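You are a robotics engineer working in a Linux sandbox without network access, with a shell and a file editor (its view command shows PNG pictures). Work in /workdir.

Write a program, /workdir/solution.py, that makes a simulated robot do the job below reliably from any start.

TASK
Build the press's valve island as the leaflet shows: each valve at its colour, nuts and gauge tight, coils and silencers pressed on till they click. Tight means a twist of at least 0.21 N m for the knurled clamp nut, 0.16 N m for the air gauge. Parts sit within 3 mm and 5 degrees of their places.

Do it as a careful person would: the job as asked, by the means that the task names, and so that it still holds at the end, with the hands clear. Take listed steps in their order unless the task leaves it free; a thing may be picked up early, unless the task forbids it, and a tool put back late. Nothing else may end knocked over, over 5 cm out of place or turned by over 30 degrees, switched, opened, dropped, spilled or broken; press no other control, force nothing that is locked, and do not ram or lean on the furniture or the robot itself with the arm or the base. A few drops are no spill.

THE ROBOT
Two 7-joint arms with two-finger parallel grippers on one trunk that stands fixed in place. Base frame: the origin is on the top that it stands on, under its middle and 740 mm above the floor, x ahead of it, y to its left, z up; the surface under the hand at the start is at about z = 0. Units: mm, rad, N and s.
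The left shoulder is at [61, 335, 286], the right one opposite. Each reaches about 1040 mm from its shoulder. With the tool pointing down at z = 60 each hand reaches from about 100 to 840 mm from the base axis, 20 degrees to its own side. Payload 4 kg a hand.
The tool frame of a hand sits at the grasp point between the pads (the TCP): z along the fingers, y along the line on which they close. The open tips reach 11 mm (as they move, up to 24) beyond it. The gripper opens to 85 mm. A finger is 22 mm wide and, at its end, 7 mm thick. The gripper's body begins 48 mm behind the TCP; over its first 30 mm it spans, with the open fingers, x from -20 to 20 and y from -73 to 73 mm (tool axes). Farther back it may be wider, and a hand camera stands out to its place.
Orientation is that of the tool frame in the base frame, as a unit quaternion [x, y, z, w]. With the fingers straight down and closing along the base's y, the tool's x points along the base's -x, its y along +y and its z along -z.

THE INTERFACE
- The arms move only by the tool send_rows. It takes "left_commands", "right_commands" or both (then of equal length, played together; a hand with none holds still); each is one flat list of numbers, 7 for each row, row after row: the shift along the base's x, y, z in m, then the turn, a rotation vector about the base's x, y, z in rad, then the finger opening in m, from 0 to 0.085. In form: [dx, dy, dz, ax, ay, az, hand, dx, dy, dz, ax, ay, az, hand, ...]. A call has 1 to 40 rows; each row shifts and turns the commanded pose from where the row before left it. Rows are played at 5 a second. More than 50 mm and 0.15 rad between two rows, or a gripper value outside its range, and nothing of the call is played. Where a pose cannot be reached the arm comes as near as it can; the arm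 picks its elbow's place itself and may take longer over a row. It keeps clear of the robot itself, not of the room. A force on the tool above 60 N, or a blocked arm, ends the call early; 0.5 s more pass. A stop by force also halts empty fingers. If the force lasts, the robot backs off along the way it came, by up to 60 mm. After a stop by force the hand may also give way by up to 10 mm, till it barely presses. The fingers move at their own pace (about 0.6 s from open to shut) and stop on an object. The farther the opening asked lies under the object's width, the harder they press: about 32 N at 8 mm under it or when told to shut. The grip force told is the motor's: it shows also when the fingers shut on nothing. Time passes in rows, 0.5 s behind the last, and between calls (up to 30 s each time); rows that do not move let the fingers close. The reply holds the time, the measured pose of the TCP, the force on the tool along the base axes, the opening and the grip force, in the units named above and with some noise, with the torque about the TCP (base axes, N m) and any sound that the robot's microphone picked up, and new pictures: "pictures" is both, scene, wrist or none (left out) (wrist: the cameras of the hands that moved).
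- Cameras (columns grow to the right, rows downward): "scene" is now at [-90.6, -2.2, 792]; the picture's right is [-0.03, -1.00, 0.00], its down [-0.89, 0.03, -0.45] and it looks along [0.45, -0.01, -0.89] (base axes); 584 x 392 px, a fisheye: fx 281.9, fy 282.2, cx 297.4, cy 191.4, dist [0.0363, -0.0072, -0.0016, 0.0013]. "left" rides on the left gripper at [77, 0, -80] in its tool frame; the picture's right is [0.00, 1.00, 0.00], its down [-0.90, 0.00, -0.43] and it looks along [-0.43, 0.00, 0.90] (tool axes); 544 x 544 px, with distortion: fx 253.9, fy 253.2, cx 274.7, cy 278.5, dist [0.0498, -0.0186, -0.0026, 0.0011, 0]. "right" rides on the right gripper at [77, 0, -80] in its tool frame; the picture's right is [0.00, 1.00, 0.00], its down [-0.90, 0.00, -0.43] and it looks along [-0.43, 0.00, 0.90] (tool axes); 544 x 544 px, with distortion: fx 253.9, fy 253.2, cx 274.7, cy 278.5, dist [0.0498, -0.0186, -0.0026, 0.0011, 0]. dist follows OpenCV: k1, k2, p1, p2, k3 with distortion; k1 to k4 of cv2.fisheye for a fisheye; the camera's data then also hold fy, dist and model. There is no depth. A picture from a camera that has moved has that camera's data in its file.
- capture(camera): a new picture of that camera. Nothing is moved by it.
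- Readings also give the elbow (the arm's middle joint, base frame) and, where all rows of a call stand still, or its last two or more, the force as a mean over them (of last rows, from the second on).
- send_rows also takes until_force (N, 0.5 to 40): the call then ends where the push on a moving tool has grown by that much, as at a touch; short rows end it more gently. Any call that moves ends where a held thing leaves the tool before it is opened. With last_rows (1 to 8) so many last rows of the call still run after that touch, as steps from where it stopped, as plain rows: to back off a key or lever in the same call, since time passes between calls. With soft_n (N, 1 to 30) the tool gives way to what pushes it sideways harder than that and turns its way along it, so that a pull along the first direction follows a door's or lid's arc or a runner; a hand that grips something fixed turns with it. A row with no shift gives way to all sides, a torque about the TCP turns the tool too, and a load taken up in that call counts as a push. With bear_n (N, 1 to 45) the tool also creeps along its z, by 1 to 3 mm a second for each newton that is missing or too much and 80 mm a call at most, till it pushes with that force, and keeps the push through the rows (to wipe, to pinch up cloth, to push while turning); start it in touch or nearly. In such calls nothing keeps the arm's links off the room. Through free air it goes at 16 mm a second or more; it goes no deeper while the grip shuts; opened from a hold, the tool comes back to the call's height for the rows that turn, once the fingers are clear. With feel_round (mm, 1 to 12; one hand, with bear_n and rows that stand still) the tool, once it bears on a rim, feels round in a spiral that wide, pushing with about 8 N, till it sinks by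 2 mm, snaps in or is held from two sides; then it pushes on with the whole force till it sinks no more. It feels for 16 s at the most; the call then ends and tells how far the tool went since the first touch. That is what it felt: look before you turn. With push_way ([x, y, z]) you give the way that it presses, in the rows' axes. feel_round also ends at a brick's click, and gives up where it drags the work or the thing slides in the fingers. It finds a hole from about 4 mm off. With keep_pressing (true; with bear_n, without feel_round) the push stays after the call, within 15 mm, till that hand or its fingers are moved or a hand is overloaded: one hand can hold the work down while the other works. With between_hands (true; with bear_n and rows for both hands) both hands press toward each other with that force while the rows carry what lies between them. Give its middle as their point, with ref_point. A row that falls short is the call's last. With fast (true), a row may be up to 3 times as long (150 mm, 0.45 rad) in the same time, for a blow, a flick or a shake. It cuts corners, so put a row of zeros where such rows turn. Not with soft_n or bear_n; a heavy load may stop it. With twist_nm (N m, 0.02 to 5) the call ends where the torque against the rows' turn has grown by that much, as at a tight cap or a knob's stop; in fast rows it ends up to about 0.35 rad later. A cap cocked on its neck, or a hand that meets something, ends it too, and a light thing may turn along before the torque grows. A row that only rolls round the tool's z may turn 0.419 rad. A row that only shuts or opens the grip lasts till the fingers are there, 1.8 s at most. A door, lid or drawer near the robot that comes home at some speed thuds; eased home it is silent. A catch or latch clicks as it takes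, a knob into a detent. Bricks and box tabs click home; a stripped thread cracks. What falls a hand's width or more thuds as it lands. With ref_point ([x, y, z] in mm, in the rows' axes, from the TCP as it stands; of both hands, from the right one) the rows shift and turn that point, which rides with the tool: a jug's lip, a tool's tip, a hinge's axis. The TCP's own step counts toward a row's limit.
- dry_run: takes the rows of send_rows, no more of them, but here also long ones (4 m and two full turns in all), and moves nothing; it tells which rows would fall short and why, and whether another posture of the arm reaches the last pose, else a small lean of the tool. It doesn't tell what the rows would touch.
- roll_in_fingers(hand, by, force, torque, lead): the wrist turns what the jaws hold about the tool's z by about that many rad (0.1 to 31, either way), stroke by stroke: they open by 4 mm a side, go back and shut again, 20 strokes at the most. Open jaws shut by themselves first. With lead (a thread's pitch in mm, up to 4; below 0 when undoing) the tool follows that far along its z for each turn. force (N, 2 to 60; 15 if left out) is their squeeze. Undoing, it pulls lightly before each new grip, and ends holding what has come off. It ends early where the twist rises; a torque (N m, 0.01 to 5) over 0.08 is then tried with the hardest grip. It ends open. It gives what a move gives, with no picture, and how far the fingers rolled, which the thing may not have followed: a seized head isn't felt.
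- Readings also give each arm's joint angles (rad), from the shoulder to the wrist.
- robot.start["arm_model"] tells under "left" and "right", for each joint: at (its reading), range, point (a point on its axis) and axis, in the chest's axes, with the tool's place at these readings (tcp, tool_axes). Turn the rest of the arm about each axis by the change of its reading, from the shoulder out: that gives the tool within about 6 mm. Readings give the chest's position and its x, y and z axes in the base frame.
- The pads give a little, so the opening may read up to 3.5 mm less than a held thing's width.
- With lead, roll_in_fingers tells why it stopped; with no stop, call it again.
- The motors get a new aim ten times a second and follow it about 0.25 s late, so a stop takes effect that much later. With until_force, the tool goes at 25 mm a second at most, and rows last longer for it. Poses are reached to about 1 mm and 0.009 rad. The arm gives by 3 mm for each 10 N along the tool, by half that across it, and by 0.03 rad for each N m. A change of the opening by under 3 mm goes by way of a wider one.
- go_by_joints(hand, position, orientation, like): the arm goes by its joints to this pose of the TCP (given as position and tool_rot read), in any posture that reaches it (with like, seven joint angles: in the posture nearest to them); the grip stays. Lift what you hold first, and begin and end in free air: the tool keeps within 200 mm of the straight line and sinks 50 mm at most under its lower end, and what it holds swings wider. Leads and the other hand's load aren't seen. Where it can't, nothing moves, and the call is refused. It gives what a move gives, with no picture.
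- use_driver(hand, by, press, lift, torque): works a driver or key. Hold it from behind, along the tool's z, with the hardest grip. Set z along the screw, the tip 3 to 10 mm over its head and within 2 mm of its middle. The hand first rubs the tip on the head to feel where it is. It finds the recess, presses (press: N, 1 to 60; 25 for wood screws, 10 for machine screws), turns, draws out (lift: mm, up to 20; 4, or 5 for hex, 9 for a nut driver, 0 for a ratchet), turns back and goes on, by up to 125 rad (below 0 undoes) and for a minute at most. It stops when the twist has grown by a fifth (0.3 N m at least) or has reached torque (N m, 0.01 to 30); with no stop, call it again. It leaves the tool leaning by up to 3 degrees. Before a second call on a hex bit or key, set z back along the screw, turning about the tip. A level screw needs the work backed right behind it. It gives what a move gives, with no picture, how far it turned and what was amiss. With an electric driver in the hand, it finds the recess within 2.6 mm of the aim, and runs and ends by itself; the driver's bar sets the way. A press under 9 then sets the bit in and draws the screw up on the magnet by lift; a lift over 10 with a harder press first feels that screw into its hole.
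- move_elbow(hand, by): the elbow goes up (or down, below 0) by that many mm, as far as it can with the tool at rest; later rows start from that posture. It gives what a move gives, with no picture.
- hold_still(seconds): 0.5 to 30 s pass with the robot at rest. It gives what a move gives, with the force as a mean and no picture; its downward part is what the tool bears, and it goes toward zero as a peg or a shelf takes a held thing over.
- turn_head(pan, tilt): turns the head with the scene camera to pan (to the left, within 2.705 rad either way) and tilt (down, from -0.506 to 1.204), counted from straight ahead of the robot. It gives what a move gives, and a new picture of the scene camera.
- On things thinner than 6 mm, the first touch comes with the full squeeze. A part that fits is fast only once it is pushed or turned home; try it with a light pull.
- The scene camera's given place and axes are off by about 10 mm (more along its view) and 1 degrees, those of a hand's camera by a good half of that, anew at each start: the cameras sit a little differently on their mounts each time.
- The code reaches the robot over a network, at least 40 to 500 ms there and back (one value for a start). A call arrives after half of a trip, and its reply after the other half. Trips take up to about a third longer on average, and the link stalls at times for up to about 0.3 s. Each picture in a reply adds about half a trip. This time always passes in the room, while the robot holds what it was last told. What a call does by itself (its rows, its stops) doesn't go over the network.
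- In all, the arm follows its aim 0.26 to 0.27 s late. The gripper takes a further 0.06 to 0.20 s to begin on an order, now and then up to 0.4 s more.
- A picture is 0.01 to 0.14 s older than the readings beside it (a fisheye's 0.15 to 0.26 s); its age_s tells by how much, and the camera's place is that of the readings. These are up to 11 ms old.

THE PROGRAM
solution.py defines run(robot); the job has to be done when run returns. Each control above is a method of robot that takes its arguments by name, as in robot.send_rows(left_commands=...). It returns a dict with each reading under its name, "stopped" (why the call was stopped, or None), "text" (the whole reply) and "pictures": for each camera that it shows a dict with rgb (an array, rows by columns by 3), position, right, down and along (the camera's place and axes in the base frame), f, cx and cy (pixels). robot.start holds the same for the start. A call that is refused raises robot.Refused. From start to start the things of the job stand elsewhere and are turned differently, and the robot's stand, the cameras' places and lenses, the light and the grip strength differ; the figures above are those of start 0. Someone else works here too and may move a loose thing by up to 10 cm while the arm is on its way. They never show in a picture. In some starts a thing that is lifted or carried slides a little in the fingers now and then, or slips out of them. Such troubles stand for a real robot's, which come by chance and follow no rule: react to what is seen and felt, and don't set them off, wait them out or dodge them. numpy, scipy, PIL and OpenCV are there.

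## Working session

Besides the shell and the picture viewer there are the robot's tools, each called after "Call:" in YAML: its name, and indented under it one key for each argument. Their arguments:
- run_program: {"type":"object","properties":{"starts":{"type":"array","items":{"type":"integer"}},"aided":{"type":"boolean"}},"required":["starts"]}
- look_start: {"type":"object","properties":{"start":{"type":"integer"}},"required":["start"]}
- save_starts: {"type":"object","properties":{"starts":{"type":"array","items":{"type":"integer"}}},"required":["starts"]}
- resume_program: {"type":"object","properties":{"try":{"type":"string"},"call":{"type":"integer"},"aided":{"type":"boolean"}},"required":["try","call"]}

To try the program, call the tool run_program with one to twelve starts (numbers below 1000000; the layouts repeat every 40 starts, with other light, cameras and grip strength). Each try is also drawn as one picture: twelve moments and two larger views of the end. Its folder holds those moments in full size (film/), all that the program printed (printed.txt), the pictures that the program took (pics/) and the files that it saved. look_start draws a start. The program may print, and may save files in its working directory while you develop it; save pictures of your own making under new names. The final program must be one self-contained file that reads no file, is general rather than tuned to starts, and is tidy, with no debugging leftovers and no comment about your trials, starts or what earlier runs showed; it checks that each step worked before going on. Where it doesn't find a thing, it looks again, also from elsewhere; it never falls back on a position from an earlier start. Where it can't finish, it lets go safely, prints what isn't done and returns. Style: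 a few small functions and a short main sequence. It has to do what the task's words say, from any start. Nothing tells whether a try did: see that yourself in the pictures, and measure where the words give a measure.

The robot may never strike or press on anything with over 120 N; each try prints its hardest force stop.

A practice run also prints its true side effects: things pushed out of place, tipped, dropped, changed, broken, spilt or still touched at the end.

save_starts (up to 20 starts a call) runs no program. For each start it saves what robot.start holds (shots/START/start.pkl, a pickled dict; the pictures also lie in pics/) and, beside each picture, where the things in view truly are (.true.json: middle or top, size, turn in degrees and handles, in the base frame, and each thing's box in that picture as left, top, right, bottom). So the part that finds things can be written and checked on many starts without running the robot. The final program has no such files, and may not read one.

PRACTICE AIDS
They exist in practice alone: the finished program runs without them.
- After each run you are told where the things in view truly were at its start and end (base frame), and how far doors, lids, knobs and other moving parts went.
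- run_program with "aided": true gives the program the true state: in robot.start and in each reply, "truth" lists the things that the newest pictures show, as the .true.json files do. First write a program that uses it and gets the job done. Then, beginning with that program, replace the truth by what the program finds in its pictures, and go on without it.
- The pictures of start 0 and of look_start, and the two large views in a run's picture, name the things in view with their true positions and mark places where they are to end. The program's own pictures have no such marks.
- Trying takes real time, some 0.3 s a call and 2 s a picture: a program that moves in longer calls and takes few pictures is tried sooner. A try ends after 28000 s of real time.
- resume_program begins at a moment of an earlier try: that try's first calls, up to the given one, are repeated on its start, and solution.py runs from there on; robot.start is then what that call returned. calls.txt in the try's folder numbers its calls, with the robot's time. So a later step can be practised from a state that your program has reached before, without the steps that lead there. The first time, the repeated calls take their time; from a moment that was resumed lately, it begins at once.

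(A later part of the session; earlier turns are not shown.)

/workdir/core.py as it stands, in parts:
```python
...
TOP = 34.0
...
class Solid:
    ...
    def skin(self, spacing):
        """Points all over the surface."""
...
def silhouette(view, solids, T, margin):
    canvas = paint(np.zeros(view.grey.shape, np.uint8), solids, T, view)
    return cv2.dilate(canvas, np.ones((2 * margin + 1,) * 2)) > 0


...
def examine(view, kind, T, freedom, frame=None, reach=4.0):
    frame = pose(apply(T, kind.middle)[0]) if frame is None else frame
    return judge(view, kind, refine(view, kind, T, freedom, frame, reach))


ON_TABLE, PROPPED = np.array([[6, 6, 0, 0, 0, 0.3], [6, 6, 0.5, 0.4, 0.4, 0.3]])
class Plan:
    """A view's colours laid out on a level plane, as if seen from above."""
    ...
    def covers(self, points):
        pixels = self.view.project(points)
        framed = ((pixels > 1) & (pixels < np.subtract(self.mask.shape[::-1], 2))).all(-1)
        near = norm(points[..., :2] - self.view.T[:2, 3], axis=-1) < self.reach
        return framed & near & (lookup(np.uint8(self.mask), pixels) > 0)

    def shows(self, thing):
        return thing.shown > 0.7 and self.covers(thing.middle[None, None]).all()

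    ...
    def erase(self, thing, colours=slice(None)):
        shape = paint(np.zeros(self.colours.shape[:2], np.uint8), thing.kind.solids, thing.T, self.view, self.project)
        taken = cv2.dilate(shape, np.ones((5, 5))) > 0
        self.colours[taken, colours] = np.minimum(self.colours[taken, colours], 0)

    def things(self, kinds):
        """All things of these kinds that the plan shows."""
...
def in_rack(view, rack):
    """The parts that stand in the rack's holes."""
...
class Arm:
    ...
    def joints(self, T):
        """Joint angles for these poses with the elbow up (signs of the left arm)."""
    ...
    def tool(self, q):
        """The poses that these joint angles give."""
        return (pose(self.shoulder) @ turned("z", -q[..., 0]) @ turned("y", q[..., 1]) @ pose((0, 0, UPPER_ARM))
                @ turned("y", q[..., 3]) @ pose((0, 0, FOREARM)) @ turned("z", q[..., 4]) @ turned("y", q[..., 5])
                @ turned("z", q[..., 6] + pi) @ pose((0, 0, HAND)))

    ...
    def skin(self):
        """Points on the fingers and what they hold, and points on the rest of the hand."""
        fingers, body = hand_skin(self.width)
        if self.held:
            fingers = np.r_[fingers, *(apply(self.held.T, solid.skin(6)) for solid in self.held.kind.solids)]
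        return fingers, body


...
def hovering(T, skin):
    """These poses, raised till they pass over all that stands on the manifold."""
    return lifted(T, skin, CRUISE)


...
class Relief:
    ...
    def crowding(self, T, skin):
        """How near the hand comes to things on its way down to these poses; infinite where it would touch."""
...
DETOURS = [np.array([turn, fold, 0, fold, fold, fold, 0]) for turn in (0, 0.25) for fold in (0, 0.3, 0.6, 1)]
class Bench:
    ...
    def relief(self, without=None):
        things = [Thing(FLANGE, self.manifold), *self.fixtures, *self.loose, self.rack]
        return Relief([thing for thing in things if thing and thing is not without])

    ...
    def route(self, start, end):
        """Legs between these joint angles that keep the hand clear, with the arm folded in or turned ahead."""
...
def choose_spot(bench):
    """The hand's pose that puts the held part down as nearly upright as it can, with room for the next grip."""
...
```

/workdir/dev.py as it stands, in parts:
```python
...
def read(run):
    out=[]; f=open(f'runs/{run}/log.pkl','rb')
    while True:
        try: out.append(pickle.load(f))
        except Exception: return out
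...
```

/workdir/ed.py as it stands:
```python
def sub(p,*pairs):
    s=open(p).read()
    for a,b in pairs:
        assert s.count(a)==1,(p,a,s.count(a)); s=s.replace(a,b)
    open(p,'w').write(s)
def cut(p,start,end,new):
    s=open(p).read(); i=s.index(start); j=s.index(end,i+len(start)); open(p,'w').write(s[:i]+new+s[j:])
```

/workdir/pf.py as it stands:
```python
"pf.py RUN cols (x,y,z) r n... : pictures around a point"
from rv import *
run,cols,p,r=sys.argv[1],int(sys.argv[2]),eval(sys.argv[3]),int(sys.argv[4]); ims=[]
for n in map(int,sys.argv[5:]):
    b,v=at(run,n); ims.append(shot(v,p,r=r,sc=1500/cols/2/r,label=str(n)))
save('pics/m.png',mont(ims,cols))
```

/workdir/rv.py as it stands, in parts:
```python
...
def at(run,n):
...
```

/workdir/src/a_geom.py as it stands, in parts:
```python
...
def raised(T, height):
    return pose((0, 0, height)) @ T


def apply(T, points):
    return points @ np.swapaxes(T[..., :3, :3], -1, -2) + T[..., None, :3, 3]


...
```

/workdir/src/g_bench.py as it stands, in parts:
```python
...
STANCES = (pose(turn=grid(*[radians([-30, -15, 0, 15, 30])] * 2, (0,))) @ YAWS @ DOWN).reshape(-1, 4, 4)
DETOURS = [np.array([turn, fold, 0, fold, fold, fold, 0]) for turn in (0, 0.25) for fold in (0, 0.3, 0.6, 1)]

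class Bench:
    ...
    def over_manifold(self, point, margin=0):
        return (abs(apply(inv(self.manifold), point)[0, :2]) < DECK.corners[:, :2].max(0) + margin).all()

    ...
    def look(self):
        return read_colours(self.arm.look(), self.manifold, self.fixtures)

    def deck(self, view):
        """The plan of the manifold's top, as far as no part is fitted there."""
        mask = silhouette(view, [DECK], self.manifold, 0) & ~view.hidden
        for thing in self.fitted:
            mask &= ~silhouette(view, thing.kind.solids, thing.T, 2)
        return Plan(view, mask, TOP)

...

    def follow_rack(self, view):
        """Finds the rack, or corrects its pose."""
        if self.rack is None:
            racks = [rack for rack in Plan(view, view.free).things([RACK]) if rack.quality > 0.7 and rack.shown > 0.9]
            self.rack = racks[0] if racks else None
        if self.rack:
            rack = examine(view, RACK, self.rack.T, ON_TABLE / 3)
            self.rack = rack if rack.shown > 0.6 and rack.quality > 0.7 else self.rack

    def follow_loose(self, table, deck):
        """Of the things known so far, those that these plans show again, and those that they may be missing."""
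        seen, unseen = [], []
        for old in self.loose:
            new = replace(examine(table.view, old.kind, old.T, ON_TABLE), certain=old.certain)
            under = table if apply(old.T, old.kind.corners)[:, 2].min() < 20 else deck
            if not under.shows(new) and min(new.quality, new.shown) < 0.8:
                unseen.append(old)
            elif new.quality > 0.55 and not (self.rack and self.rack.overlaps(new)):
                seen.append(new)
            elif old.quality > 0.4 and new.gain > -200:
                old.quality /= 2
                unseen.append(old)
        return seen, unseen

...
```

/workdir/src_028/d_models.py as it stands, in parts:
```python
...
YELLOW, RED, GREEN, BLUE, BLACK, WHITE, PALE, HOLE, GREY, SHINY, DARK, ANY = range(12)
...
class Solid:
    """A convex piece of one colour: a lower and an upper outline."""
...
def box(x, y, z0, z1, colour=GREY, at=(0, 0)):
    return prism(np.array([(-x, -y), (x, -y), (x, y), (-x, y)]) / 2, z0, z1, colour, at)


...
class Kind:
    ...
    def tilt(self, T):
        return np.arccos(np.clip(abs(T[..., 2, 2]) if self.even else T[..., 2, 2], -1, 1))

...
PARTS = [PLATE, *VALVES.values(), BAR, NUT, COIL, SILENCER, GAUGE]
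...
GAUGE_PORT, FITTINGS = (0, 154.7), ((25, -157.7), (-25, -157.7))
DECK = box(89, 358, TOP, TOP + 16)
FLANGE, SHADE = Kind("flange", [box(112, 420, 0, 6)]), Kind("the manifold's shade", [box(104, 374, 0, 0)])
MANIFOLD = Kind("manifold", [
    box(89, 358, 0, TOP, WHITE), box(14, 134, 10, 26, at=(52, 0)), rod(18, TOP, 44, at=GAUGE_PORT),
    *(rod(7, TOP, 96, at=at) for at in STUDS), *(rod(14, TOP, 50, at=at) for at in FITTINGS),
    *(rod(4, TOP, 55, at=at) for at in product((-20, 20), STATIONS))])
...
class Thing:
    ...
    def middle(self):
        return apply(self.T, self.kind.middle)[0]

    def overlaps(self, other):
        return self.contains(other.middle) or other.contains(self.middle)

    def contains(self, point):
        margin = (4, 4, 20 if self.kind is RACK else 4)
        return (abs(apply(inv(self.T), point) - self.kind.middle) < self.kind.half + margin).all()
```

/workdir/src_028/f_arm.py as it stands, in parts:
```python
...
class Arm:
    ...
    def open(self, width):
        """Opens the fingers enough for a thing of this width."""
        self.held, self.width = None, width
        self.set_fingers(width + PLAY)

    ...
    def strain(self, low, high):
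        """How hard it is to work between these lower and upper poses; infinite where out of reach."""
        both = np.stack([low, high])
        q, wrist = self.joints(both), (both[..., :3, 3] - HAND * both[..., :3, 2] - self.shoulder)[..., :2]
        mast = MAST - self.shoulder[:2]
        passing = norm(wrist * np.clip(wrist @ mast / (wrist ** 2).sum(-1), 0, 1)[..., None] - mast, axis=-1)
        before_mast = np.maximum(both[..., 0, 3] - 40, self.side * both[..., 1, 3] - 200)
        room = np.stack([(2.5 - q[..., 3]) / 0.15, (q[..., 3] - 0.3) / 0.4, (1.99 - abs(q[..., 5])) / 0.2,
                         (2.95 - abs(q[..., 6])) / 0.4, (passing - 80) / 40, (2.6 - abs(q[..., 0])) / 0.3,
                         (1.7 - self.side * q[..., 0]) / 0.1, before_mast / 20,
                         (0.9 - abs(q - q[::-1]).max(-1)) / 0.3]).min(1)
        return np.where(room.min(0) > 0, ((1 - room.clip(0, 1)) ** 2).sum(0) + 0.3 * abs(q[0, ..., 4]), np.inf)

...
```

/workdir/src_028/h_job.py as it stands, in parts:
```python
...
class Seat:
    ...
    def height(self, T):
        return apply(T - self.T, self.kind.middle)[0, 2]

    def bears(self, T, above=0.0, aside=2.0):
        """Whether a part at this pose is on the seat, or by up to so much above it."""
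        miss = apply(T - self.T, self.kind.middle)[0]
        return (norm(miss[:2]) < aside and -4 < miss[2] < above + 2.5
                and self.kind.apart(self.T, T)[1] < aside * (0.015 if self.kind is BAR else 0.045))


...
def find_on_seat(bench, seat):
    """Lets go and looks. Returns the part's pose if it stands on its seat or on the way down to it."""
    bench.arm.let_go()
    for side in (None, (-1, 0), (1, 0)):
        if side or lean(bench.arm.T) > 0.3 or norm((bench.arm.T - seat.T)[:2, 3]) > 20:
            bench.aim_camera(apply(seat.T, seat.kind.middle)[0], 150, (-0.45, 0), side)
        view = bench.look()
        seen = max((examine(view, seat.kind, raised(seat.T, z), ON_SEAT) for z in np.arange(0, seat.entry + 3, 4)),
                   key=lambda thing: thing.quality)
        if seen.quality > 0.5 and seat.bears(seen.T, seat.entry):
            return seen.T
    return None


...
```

```bash
cd /workdir && awk '/^FIT/{on=($2==6)} on' runs/028_start80/log.txt | grep -A22 "#183" | cut -c1-170; awk '/^FIT/{on=($2==12)} on' runs/028_start80/log.txt | grep -E "TROUBLE|PIC|left the|thing l" | cut -c1-110 | head -12; python3 pf.py 028_start80 4 "(356,-415,29)" 60 $(awk '/^FIT/{on=($2==12)} on' runs/028_start80/log.txt | grep -A100 "#413" | grep PIC | sed -n 2,5p | sed 's/ *#\([0-9]*\).*/\1/')
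```

```text
   #183 626s l rise.shift n5  (403.0 68.4 148.3 y-94 t-30) F[0, -1, 0] g55.9 
TROUBLE Failed no hand can get there
   #184 628s l look.look n2  (403.1 68.3 148.3 y-94 t-30) F[0, 0, 0] g55.9  PIC
 held (404.8 92.2 135.2 y-84 t90) q0.87 in hand [6.4, 0.0, 11.4]
TROUBLE Blocked there is no clear way
   #185 630s l look.look n2  (403.1 68.3 148.3 y-94 t-30) F[1, 0, 0] g55.9  PIC
 held (404.8 92.3 135.2 y-83 t90) q0.87 in hand [6.3, 0.0, 11.4]
TROUBLE Blocked there is no clear way
   #186 632s l look.look n2  (403.1 68.3 148.3 y-94 t-30) F[0, 0, -1] g55.9  PIC
 held (404.8 92.3 135.2 y-81 t90) q0.87 in hand [6.3, 0.0, 11.4]
TROUBLE Blocked there is no clear way
   #187 635s l look.look n2  (403.1 68.3 148.3 y-94 t-30) F[0, 1, 0] g55.9  PIC
 held (404.8 92.3 135.3 y-79 t90) q0.87 in hand [6.3, 0.0, 11.4]
TROUBLE Blocked there is no clear way
   #188 637s l look.look n2  (403.1 68.4 148.3 y-94 t-30) F[1, 0, 0] g55.9  PIC
 held (404.8 92.4 135.3 y-73 t90) q0.87 in hand [6.3, 0.0, 11.4]
   #189 646s l travel.swing n0  (436.9 11.1 148.7 y-120 t-60) F[0, 0, -2] g55.9 q[0.1, 0.9, -0.1, 1.6, -0.9, 1.3, 2.5] 
   #190 652s l settle.shift n23 until=5 (435.6 10.6 35.5 y-120 t-60) F[0, 0, -1] g55.9 
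   #191 656s l set_down.shift n13 until=3 (437.6 12.3 23.4 y-120 t-60) F[0, 0, 1] g55.9 
   #192 657s l open.set_fingers n3  (437.6 12.5 22.9 y-120 t-60) F[0, 0, -1] g66.3 
   #193 658s l let_go.shift n2  (444.1 23.6 30.0 y-120 t-60) F[0, 0, 0] g66.3 
   #194 660s l rise.shift n4  (444.2 24.6 145.7 y-120 t-60) F[0, 1, 0] g66.3 
   #195 662s l look.look n2  (444.3 24.7 145.6 y-120 t-60) F[0, 0, 0] g66.3  PIC
   #393 1554s r look.look n2  (261.2 0.4 150.4 y17 t-0) F[0, 0, 0] g38.0  PIC
   #397 1564s r look.look n2  (251.6 -416.8 151.9 y-30 t-15) F[0, 0, 0] g31.8  PIC
   #400 1574s r look.look n2  (253.7 -417.1 31.2 y-30 t-15) F[0, 0, 0] g31.8  PIC
   #404 1583s r travel.swing n0  (343.2 -261.3 156.9 y-15 t-14) F[0, 0, 0] g12.2 q[0.1, 0.3, 0.0, 2.0, -0.1, 1
TROUBLE Lost it slipped out of the fingers
   #409 1592s r look.look n2  (284.1 -48.8 159.9 y60 t-0) F[1, 0, 0] g85.2  PIC
   #411 1601s r look.look n2  (298.0 -40.0 159.9 y180 t-0) F[-1, 0, 0] g85.2  PIC
   #413 1613s r look.look n2  (279.9 -40.8 159.9 y-0 t-0) F[0, 0, 0] g85.2  PIC
TROUBLE Failed it does not sit right
   #415 1620s r look.look n2  (317.7 -286.9 260.4 y45 t-0) F[0, 0, 0] g85.2  PIC
   #417 1625s r look.look n2  (300.1 -420.5 147.7 y0 t-0) F[1, 0, 0] g85.2  PIC
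   #419 1629s r look.look n2  (400.5 -220.2 260.3 y60 t-0) F[0, 0, 0] g85.2  PIC
```

View /workdir/pics/m.png

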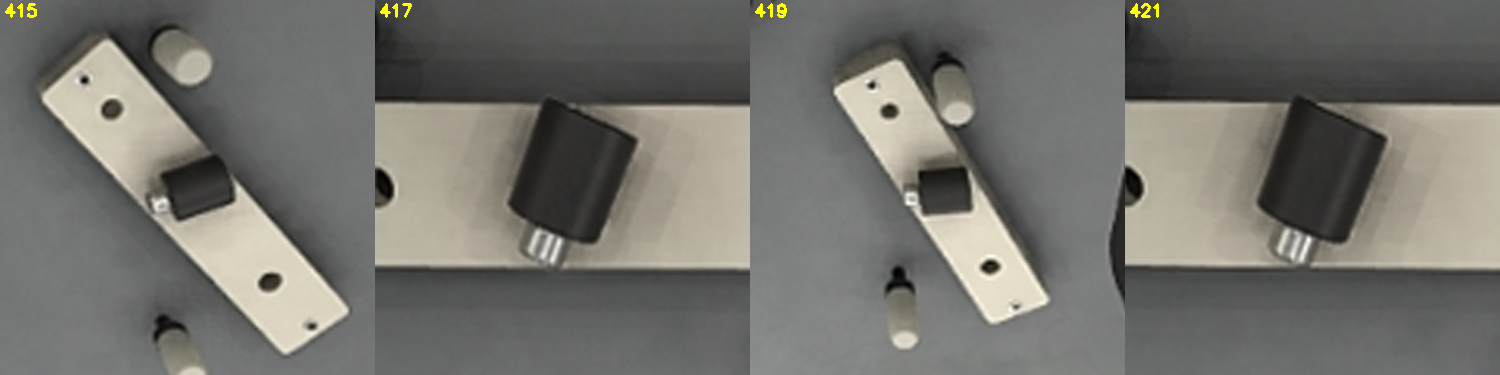

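```bash
cd /workdir && cat > t58.py <<'P'
from rv import *
import itertools
b,v=at('028_start80',184); a=b.arm
for k in range(5):
    goal=S.hovering(S.choose_spot(b),a.skin()); start,end=a.joints(np.array([a.T,goal])); rel=b.relief(); tucked=np.r_[0,a.joints(a.parking)[1:]]
    print(goal[:3,3].round(),start.round(2).tolist(),end.round(2).tolist())
    try: b.route(start,end); print('ok'); break
    except S.Blocked: b.shunned.append((a,goal))
    for first,last in ((0,0),(3,3)):
        first,last=S.DETOURS[first],S.DETOURS[last]
        stops=[start,start+first*(tucked-start),end+last*(tucked-end),end]
        legs=[(x,y) for x,y in itertools.pairwise(stops) if abs(x-y).max()>1e-6]
        path=S.raised(a.tool(np.concatenate([np.linspace(*leg,40) for leg in legs])),-8); c=rel.crowding(path,a.skin())
        print('  ',''.join({0:'.',.3:'o',.8:'O',np.inf:'X'}[v] for v in c), path[c==np.inf][:,:3,3].round()[::4].tolist())
P
python3 t58.py
```

```text
[430. -22. 149.] [0.9, 0.72, 0.0, 1.48, 0.35, 1.35, 0.59] [0.22, 0.73, 0.0, 2.09, 1.54, -1.01, -0.38]
   ........XXXXXXXXXXXXXXXXXXXXXXXXXO...... [[527.0, 70.0, 99.0], [571.0, 64.0, 88.0], [598.0, 52.0, 80.0], [608.0, 36.0, 76.0], [598.0, 18.0, 75.0], [571.0, 0.0, 79.0], [528.0, -14.0, 91.0]]
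   .......................................................................................................ooXXXXXXXXXO..... [[656.0, 156.0, 194.0], [622.0, 92.0, 167.0], [560.0, 34.0, 145.0]]
[430. -57. 149.] [0.9, 0.72, 0.0, 1.48, 0.35, 1.35, 0.59] [0.31, 0.73, 0.0, 2.06, 1.47, -0.98, -0.4]
   ........OXXXXXXXXXXXXXXXXXXXXXXXXO...... [[532.0, 58.0, 95.0], [571.0, 45.0, 85.0], [593.0, 27.0, 79.0], [598.0, 6.0, 76.0], [585.0, -15.0, 77.0], [556.0, -35.0, 84.0]]
   .....................................................................................................XXXXXXXXXXXXXo..... [[654.0, 165.0, 222.0], [648.0, 107.0, 197.0], [614.0, 47.0, 171.0], [554.0, -6.0, 150.0]]
[430. -92. 149.] [0.9, 0.72, 0.0, 1.48, 0.35, 1.35, 0.59] [0.39, 0.74, 0.0, 2.02, 1.41, -0.94, -0.43]
   ........oXXXXXXXXXXXXXXXXXXXXXXXXo...... [[527.0, 48.0, 95.0], [563.0, 30.0, 85.0], [585.0, 7.0, 80.0], [590.0, -18.0, 78.0], [578.0, -43.0, 80.0], [551.0, -66.0, 87.0]]
   ..................................................................................................OXXXXXXXXXXXXXXXo..... [[638.0, 142.0, 236.0], [645.0, 90.0, 214.0], [625.0, 32.0, 189.0], [580.0, -22.0, 164.0]]
[ 430. -127.  149.] [0.9, 0.72, 0.0, 1.48, 0.35, 1.35, 0.59] [0.47, 0.76, 0.0, 1.97, 1.36, -0.91, -0.47]
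   .........OXXXXXXXXXXXXXXXXXXXXXXXo...... [[532.0, 32.0, 92.0], [564.0, 8.0, 84.0], [582.0, -20.0, 81.0], [583.0, -49.0, 81.0], [568.0, -77.0, 85.0], [538.0, -101.0, 94.0]]
   ..................................................................................................XXXXXXXXXXXXXXXO...... [[622.0, 108.0, 243.0], [635.0, 59.0, 224.0], [623.0, 3.0, 200.0], [586.0, -50.0, 175.0]]
[437.  11. 149.] [0.9, 0.72, 0.0, 1.48, 0.35, 1.35, 0.59] [0.17, 0.89, 0.0, 1.6, -0.98, 1.36, 2.52]
ok
```

```bash
cd /workdir && python3 - <<'P'
from ed import sub,cut
sub('src/g_bench.py',('''DETOURS = [np.array([turn, fold, 0, fold, fold, fold, 0]) for turn in (0, 0.25) for fold in (0, 0.3, 0.6, 1)]''',
'''DETOURS = [np.array([turn, elbow, 0, elbow, wrist, wrist, 0])
           for turn in (0, 0.25) for elbow, wrist in ((0, 0), (0.3, 0.3), (0.6, 0.6), (1.25, 0), (1, 1))]'''))
cut('src/g_bench.py','    def deck(self, view):','    def follow_rack','''    def top_of(self, view, base):
        """The plan of the top of the manifold or the rack, as far as no part is fitted there."""
        face = base.kind.solids[0].high
        mask = silhouette(view, [Solid(face, face + (0, 0, 16))], base.T, 0) & ~view.hidden
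        for thing in self.fitted:
            mask &= ~silhouette(view, thing.kind.solids, thing.T, 2)
        return Plan(view, mask, face[0, 2])

    def credible(self, thing):
        """Among the manifold's and the rack's holes and shadows, only a clear sight of a missing part counts."""
        if any(base and base.contains(thing.middle * (1, 1, 0)) for base in (Thing(FLANGE, self.manifold), self.rack)):
            return thing.kind in self.missing and thing.quality > 0.65 and not any(map(thing.overlaps, self.fitted))
        return True

''')
s=open('src/g_bench.py').read(); i=s.index('    def follow_loose(')
s=s[:i]+'''    def follow_loose(self, view, plans):
        """Of the things known so far, those that these plans show again, and those that they may be missing."""
        seen, unseen = [], []
        for old in self.loose:
            new = replace(examine(view, old.kind, old.T, ON_TABLE), certain=old.certain)
            foot = apply(old.T, old.kind.corners)[:, 2].min()
            under = min(plans, key=lambda plan: abs(plan.z + 4 - foot))
            if not under.shows(new) and min(new.quality, new.shown) < 0.8:
                unseen.append(old)
            elif new.quality > 0.55 and not (3 < foot < 13 and self.rack and self.rack.overlaps(new)):
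                seen.append(new)
            elif old.quality > 0.4 and new.gain > -200:
                old.quality /= 2
                unseen.append(old)
        return seen, unseen

    def observe(self):
        """Takes a picture and brings the list of loose things up to date. Returns those that it shows."""
        view = self.look()
        self.follow_rack(view)
        table, racked = Plan(view, view.free), []
        tops = {self.top_of(view, base): base for base in (Thing(MANIFOLD, self.manifold), self.rack) if base}
        table.erase(Thing(SHADE, self.manifold), BLACK)
        if self.rack:
            table.erase(self.rack)
            racked = [part for part in in_rack(view, self.rack) if table.shows(part)]
        seen, unseen = self.follow_loose(view, [table, *tops])
        for thing in seen + racked:
            if thing in racked or thing.certain or norm((thing.middle - self.arm.T[:3, 3])[:2]) > 60:
                table.erase(thing)
        on_top = [thing for top in tops for thing in top.things(self.missing) if tops[top].contains(thing.middle)]
        seen += filter(self.credible, table.things(PARTS) + on_top)
        racked = [part for part in racked if not any(map(part.overlaps, (t for t in seen if t.merit > 2 * part.merit)))]
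        self.loose = []
        for thing in racked + sorted(seen + unseen, key=lambda thing: -thing.merit):
            if not any(map(thing.overlaps, self.loose)):
                self.loose.append(thing)
        return [thing for thing in self.loose if thing not in unseen]
'''
open('src/g_bench.py','w').write(s)
sub('src/g_bench.py',('< DECK.corners[:, :2].max(0) + margin','< MANIFOLD.solids[0].high[2, :2] + margin'))
sub('src/d_models.py',('DECK = box(89, 358, TOP, TOP + 16)\n',''))
sub('src/f_arm.py',('(q[..., 3] - 0.3) / 0.4','(q[..., 3] - 0.2) / 0.55'))
sub('src/h_job.py',('''seat.bears(seen.T, seat.entry):
            return seen.T
''','''seat.bears(seen.T, seat.entry):
            return raised(seat.T, seat.height(seen.T))
'''))
P
sh build.sh; python3 t58.py; cat > t59.py <<'P'
"things on and in the rack, for each missing kind: t59.py RUN from to maxn"
from rv import *
import collections
run=sys.argv[1]; k=0
L=[l['n'] for l in read(run) if l['call']!='fit' and l['r'].get('pictures') and 'observe' in l['stack'] and int(sys.argv[2])<=l['n']<=int(sys.argv[3]) and l['state']['rack']]
for n in L:
    b,v=at(run,n)
    if not S.Plan(v,v.free).covers(b.rack.middle[None,None]).all(): continue
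    k+=1
    if k>int(sys.argv[4]): break
    R=S.in_rack(v,b.rack); b.missing=[S.COIL,S.SILENCER,S.GAUGE,S.NUT]; F=b.observe()
    f=lambda t:'%s y%.0f z%.0f t%.0f q%.2f m%.0f'%(t.kind.name[-5:],S.apply(S.inv(b.rack.T),t.middle)[0,1],t.middle[2],np.degrees(t.kind.tilt(t.T)),t.quality,t.merit)
    print(run[-2:],n,'holes:',[f(t) for t in R],'->',[f(t) for t in F if b.rack.overlaps(t)])
P
python3 t59.py 028_start80 414 700 7 > o3.txt & for s in 93 81 87; do python3 t59.py 028_start$s 0 400 4; done > o4.txt; wait; cat o3.txt o4.txt
```

```text
[430. -22. 149.] [0.9, 0.72, 0.0, 1.48, 0.35, 1.35, 0.59] [0.22, 0.73, 0.0, 2.09, 1.54, -1.01, -0.38]
ok
80 415 holes: [] -> ['coil y20 z29 t90 q0.98 m1013']
80 417 holes: [] -> ['coil y20 z29 t90 q1.00 m1090']
80 419 holes: [] -> ['encer y16 z28 t0 q0.41 m102']
80 421 holes: [] -> ['coil y20 z29 t90 q1.00 m1076']
80 423 holes: [] -> ['coil y20 z29 t90 q1.00 m1746', 'coil y1 z11 t91 q0.98 m1510']
80 425 holes: [] -> ['coil y20 z29 t90 q1.00 m989', 'gauge y-60 z36 t0 q0.67 m759']
80 427 holes: [] -> ['coil y19 z29 t90 q0.95 m2417']
93 48 holes: ['encer y15 z28 t0 q0.71 m361'] -> ['encer y15 z28 t0 q0.74 m391']
93 55 holes: ['encer y15 z28 t0 q0.69 m424'] -> ['encer y15 z28 t0 q0.69 m429']
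93 336 holes: ['encer y16 z28 t0 q0.72 m688'] -> ['encer y16 z28 t0 q0.71 m671']
93 369 holes: ['encer y15 z28 t0 q0.74 m690'] -> ['encer y15 z28 t0 q0.74 m690']
81 50 holes: [] -> []
81 53 holes: [] -> []
81 251 holes: [] -> []
81 254 holes: [] -> []
87 45 holes: [] -> []
87 49 holes: [] -> []
87 52 holes: [] -> []
87 240 holes: [] -> []
```

```bash
cd /workdir; ls; wc -l src/*.py; cat src/g_bench.py
```

```text
ba.py
ba2.py
base
brief.sh
build.sh
cal13.pkl
cal_left.pkl
cal_right.pkl
core.py
dev.py
ds
ed.py
heads.pkl
lg.sh
lib0.py
lib1.py
lst.py
mk.py
mont.py
o1.txt
o2.txt
o3.txt
o4.txt
old_t_cal.py
pf.py
pics
pv.py
rect.py
runs
rv.py
shots
sim.py
sim2.py
solution.py
src
src_016
src_018
src_019
src_021
src_022
src_026
src_028
start0
t1.py
t10.py
t11.py
t12.py
t13.py
t14.py
t15.py
t16.py
t17.py
t18.py
t19.py
t2.py
t20.py
t21.py
t22.py
t23.py
t24.py
t25.py
t26.py
t27.py
t28.py
t29.py
t3.py
t30.py
t31.py
t32.py
t33.py
t34.py
t35.py
t36.py
t37.py
t38.py
t39.py
t4.py
t40.py
t41.py
t42.py
t43.py
t44.pkl
t44.py
t45.py
t46.py
t47.py
t5.py
t50.py
t51.py
t52.py
t53.py
t54.py
t55.py
t56.py
t57.py
t58.py
t59.py
t6.py
t7.py
t8.py
t9.py
tr.py
views0.pkl
x_twist.py
x_twist2.py
   64 src/a_geom.py
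   59 src/b_view.py
   76 src/c_cal.py
  222 src/d_models.py
  283 src/e_see.py
  195 src/f_arm.py
  209 src/g_bench.py
  450 src/h_job.py
  111 src/z_dbg.py
 1669 total


# ---------------------------------------------------------------- what is on the bench, and moving about over it

class Relief:
    """Height maps of the things (1 mm a cell), widened by growing margins."""
    CORNER, SIZE = np.array([-400, -950]), (1400, 1900)

    def __init__(self, things):
        heights, self.maps = np.zeros(self.SIZE, np.int16), []
        pieces = [apply(thing.T, solid.corners) for thing in things for solid in thing.kind.solids]
        for corners in sorted(pieces, key=lambda corners: max(corners[:, 2])):
            cells = cv2.convexHull(np.int32(corners[:, :2] - self.CORNER)[:, ::-1].copy())
            cv2.fillConvexPoly(heights, cells, round(max(corners[:, 2])))
        for margin in range(1, 23):
            heights = cv2.dilate(heights, cv2.getStructuringElement(margin % 2, (3, 3)))
            if margin in (2, 6, 12, 22):
                self.maps.append(heights)

    def cells(self, points):
        return np.ravel_multi_index(tuple(np.int32(points[..., k] - self.CORNER[k]) for k in (0, 1)), self.SIZE, "clip")

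    def crowding(self, T, skin):
        """How near the hand comes to things on its way down to these poses; infinite where it would touch."""
        cost = np.zeros(len(T))
        for points, maps in zip(skin, (self.maps, self.maps[1:])):
            points = apply(np.float32(T), np.float32(points))
            cells, under = self.cells(points), points[..., 2] - 1.4
            for heights, price in zip(maps, (np.inf, 0.8, 0.3)):
                cost = np.maximum(cost, np.where((heights.take(cells) > under).any(-1), price, 0))
        return cost

    def room(self, points):
        """The distance from these points to the nearest thing."""
        return cv2.distanceTransform(np.uint8(self.maps[0] == 0), cv2.DIST_L2, 3).take(self.cells(points))


STANCES = (pose(turn=grid(*[radians([-30, -15, 0, 15, 30])] * 2, (0,))) @ YAWS @ DOWN).reshape(-1, 4, 4)
DETOURS = [np.array([turn, elbow, 0, elbow, wrist, wrist, 0])
           for turn in (0, 0.25) for elbow, wrist in ((0, 0), (0.3, 0.3), (0.6, 0.6), (1.25, 0), (1, 1))]


class Bench:
    def __init__(self, robot):
        self.robot, self.arms = robot, [Arm(robot, "left"), Arm(robot, "right")]
        self.arm, self.manifold, self.leaflet, self.rack = self.arms[0], None, None, None
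        self.loose, self.fitted, self.shunned = [], [], []
        self.lost, self.missing, self.trouble, self.searches = None, [], None, 0

    @contextmanager
    def trying(self):
        """Notes what goes wrong in a step, so that the next try can do better."""
        try:
            yield
        except Failed as why:
            self.trouble = why
            if isinstance(why, Blocked):
                self.shunned.append((self.arm, self.arm.goal))
            if isinstance(why, Lost):
                self.lost = why.near

    @property
    def fixtures(self):
        leaflet = pose(self.manifold[:3, 3]) @ self.leaflet
        return [Thing(MANIFOLD, self.manifold), Thing(LEAFLET, leaflet), Thing(ROBOT, np.eye(4)), *self.fitted]

    def over_manifold(self, point, margin=0):
        return (abs(apply(inv(self.manifold), point)[0, :2]) < MANIFOLD.solids[0].high[2, :2] + margin).all()

    def known(self, kind):
        return [thing for thing in self.loose if thing.kind is kind]

    def relief(self, without=None):
        things = [Thing(FLANGE, self.manifold), *self.fixtures, *self.loose, self.rack]
        return Relief([thing for thing in things if thing and thing is not without])

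    def failures(self, arm, T):
        """How much this arm has failed at these poses; the same place with the hand turned otherwise counts less."""
        misses = [T - bad for by, bad in self.shunned if by is arm]
        return sum((norm(miss[..., :2, 3], axis=-1) < 30) * (0.4 + (norm(miss[..., :3, :3], axis=(-1, -2)) < 0.5))
                   for miss in misses)

    def rate(self, T, skin, relief):
        """For each arm, the cost of working at each of these poses; infinite where it cannot."""
        costs, fit = np.full((2, *T.shape[:-2]), np.inf), awkwardness(T) < np.inf
        crowding = relief.crowding(T[fit], skin)
        fit[fit] = crowding < np.inf
        low, high = T[fit], hovering(T[fit], skin)
        for arm, cost in zip(self.arms, costs if len(low) else ()):
            cost[fit] = (crowding[crowding < np.inf] + arm.strain(low, high) + awkwardness(low)
                         + 0.08 * arm.effort(high) + 0.3 * (arm is not self.arm) + 5 * self.failures(arm, low))
        return costs

    def easiest(self, T, skin, relief, arms, extra=0):
        """The one of these arms and the one of these poses that cost least."""
        costs = (self.rate(T, skin, relief) + extra)[[self.arms.index(arm) for arm in arms]]
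        if costs.min() == np.inf:
            raise Failed("no hand can get there")
        arm, best = np.unravel_index(costs.argmin(), costs.shape)
        return arms[arm], T[best]

    def use(self, arm):
        if arm is not self.arm:
            self.travel(self.arm.parking)
            self.arm = arm

    def route(self, start, end):
        """Legs between these joint angles that keep the hand clear, with the arm folded in or turned ahead."""
        arm, relief, options = self.arm, self.relief(), []
        skin, tucked = arm.skin(), np.r_[0, arm.joints(arm.parking)[1:]]
        for first, last in sorted(product(DETOURS, repeat=2), key=np.sum):
            stops = [start, start + first * (tucked - start), end + last * (tucked - end), end]
            legs = [(a, b) for a, b in pairwise(stops) if abs(a - b).max() > 0.01]
            path = raised(arm.tool(np.concatenate([np.linspace(*leg, 40) for leg in legs])), -8)
            crowding = relief.crowding(path, skin)
            options.append((crowding[1:][crowding[1:] > crowding[:-1]].max(initial=0), legs))
            if options[-1][0] <= np.clip(crowding[-1], 0.3, 0.8):
                break
        risk, legs = min(options, key=lambda option: option[0])
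        if risk == np.inf:
            raise Blocked("there is no clear way")
        return legs

    def travel(self, goal):
        """Takes the hand through free air to the goal."""
        arm = self.arm
        arm.goal = goal
        start, end = arm.joints(np.array([arm.T, goal]))
        if abs(end - start).max() < 0.2:
            arm.settle(goal, 1.5)
            return
        for a, b in self.route(start, end):
            for leg in pairwise(np.linspace(a, b, int(abs(a - b)[0] / 1.2) + 2)):
                arm.swing(*leg)

    def aim_camera(self, target, distance, ray=(-0.12, 0), side=None, arm=None):
        """Brings a camera to see the target along this ray (tool axes), if possible from this side of the hand."""
        T, skin = STANCES.copy(), hand_skin(75)
        T[:, :3, 3] = target - T[:, :3, :3] @ (CAMERA + distance * np.array([*ray, 1]))
        extra = 0 if side is None else -2 * T[:, :2, 0] @ side
        arm, T = self.easiest(hovering(T, skin), skin, self.relief(), [arm] if arm else self.arms, extra)
        self.use(arm)
        arm.open(75)
        self.travel(T)

    def look(self):
        return read_colours(self.arm.look(), self.manifold, self.fixtures)

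    def top_of(self, view, base):
        """The plan of the top of the manifold or the rack, as far as no part is fitted there."""
        face = base.kind.solids[0].high
        mask = silhouette(view, [Solid(face, face + (0, 0, 16))], base.T, 0) & ~view.hidden
        for thing in self.fitted:
            mask &= ~silhouette(view, thing.kind.solids, thing.T, 2)
        return Plan(view, mask, face[0, 2])

    def credible(self, thing):
        """Among the manifold's and the rack's holes and shadows, only a clear sight of a missing part counts."""
        if any(base and base.contains(thing.middle * (1, 1, 0)) for base in (Thing(FLANGE, self.manifold), self.rack)):
            return thing.kind in self.missing and thing.quality > 0.65 and not any(map(thing.overlaps, self.fitted))
        return True

    def follow_rack(self, view):
        """Finds the rack, or corrects its pose."""
        if self.rack is None:
            racks = [rack for rack in Plan(view, view.free).things([RACK]) if rack.quality > 0.7 and rack.shown > 0.9]
            self.rack = racks[0] if racks else None
        if self.rack:
            rack = examine(view, RACK, self.rack.T, ON_TABLE / 3)
            self.rack = rack if rack.shown > 0.6 and rack.quality > 0.7 else self.rack

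    def follow_loose(self, view, plans):
        """Of the things known so far, those that these plans show again, and those that they may be missing."""
        seen, unseen = [], []
        for old in self.loose:
            new = replace(examine(view, old.kind, old.T, ON_TABLE), certain=old.certain)
            foot = apply(old.T, old.kind.corners)[:, 2].min()
            under = min(plans, key=lambda plan: abs(plan.z + 4 - foot))
            if not under.shows(new) and min(new.quality, new.shown) < 0.8:
                unseen.append(old)
            elif new.quality > 0.55 and not (3 < foot < 13 and self.rack and self.rack.overlaps(new)):
                seen.append(new)
            elif old.quality > 0.4 and new.gain > -200:
                old.quality /= 2
                unseen.append(old)
        return seen, unseen

    def observe(self):
        """Takes a picture and brings the list of loose things up to date. Returns those that it shows."""
        view = self.look()
        self.follow_rack(view)
        table, racked = Plan(view, view.free), []
        tops = {self.top_of(view, base): base for base in (Thing(MANIFOLD, self.manifold), self.rack) if base}
        table.erase(Thing(SHADE, self.manifold), BLACK)
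        if self.rack:
            table.erase(self.rack)
            racked = [part for part in in_rack(view, self.rack) if table.shows(part)]
        seen, unseen = self.follow_loose(view, [table, *tops])
        for thing in seen + racked:
            if thing in racked or thing.certain or norm((thing.middle - self.arm.T[:3, 3])[:2]) > 60:
                table.erase(thing)
        on_top = [thing for top in tops for thing in top.things(self.missing) if tops[top].contains(thing.middle)]
        seen += filter(self.credible, table.things(PARTS) + on_top)
        racked = [part for part in racked if not any(map(part.overlaps, (t for t in seen if t.merit > 2 * part.merit)))]
        self.loose = []
        for thing in racked + sorted(seen + unseen, key=lambda thing: -thing.merit):
            if not any(map(thing.overlaps, self.loose)):
                self.loose.append(thing)
        return [thing for thing in self.loose if thing not in unseen]
```

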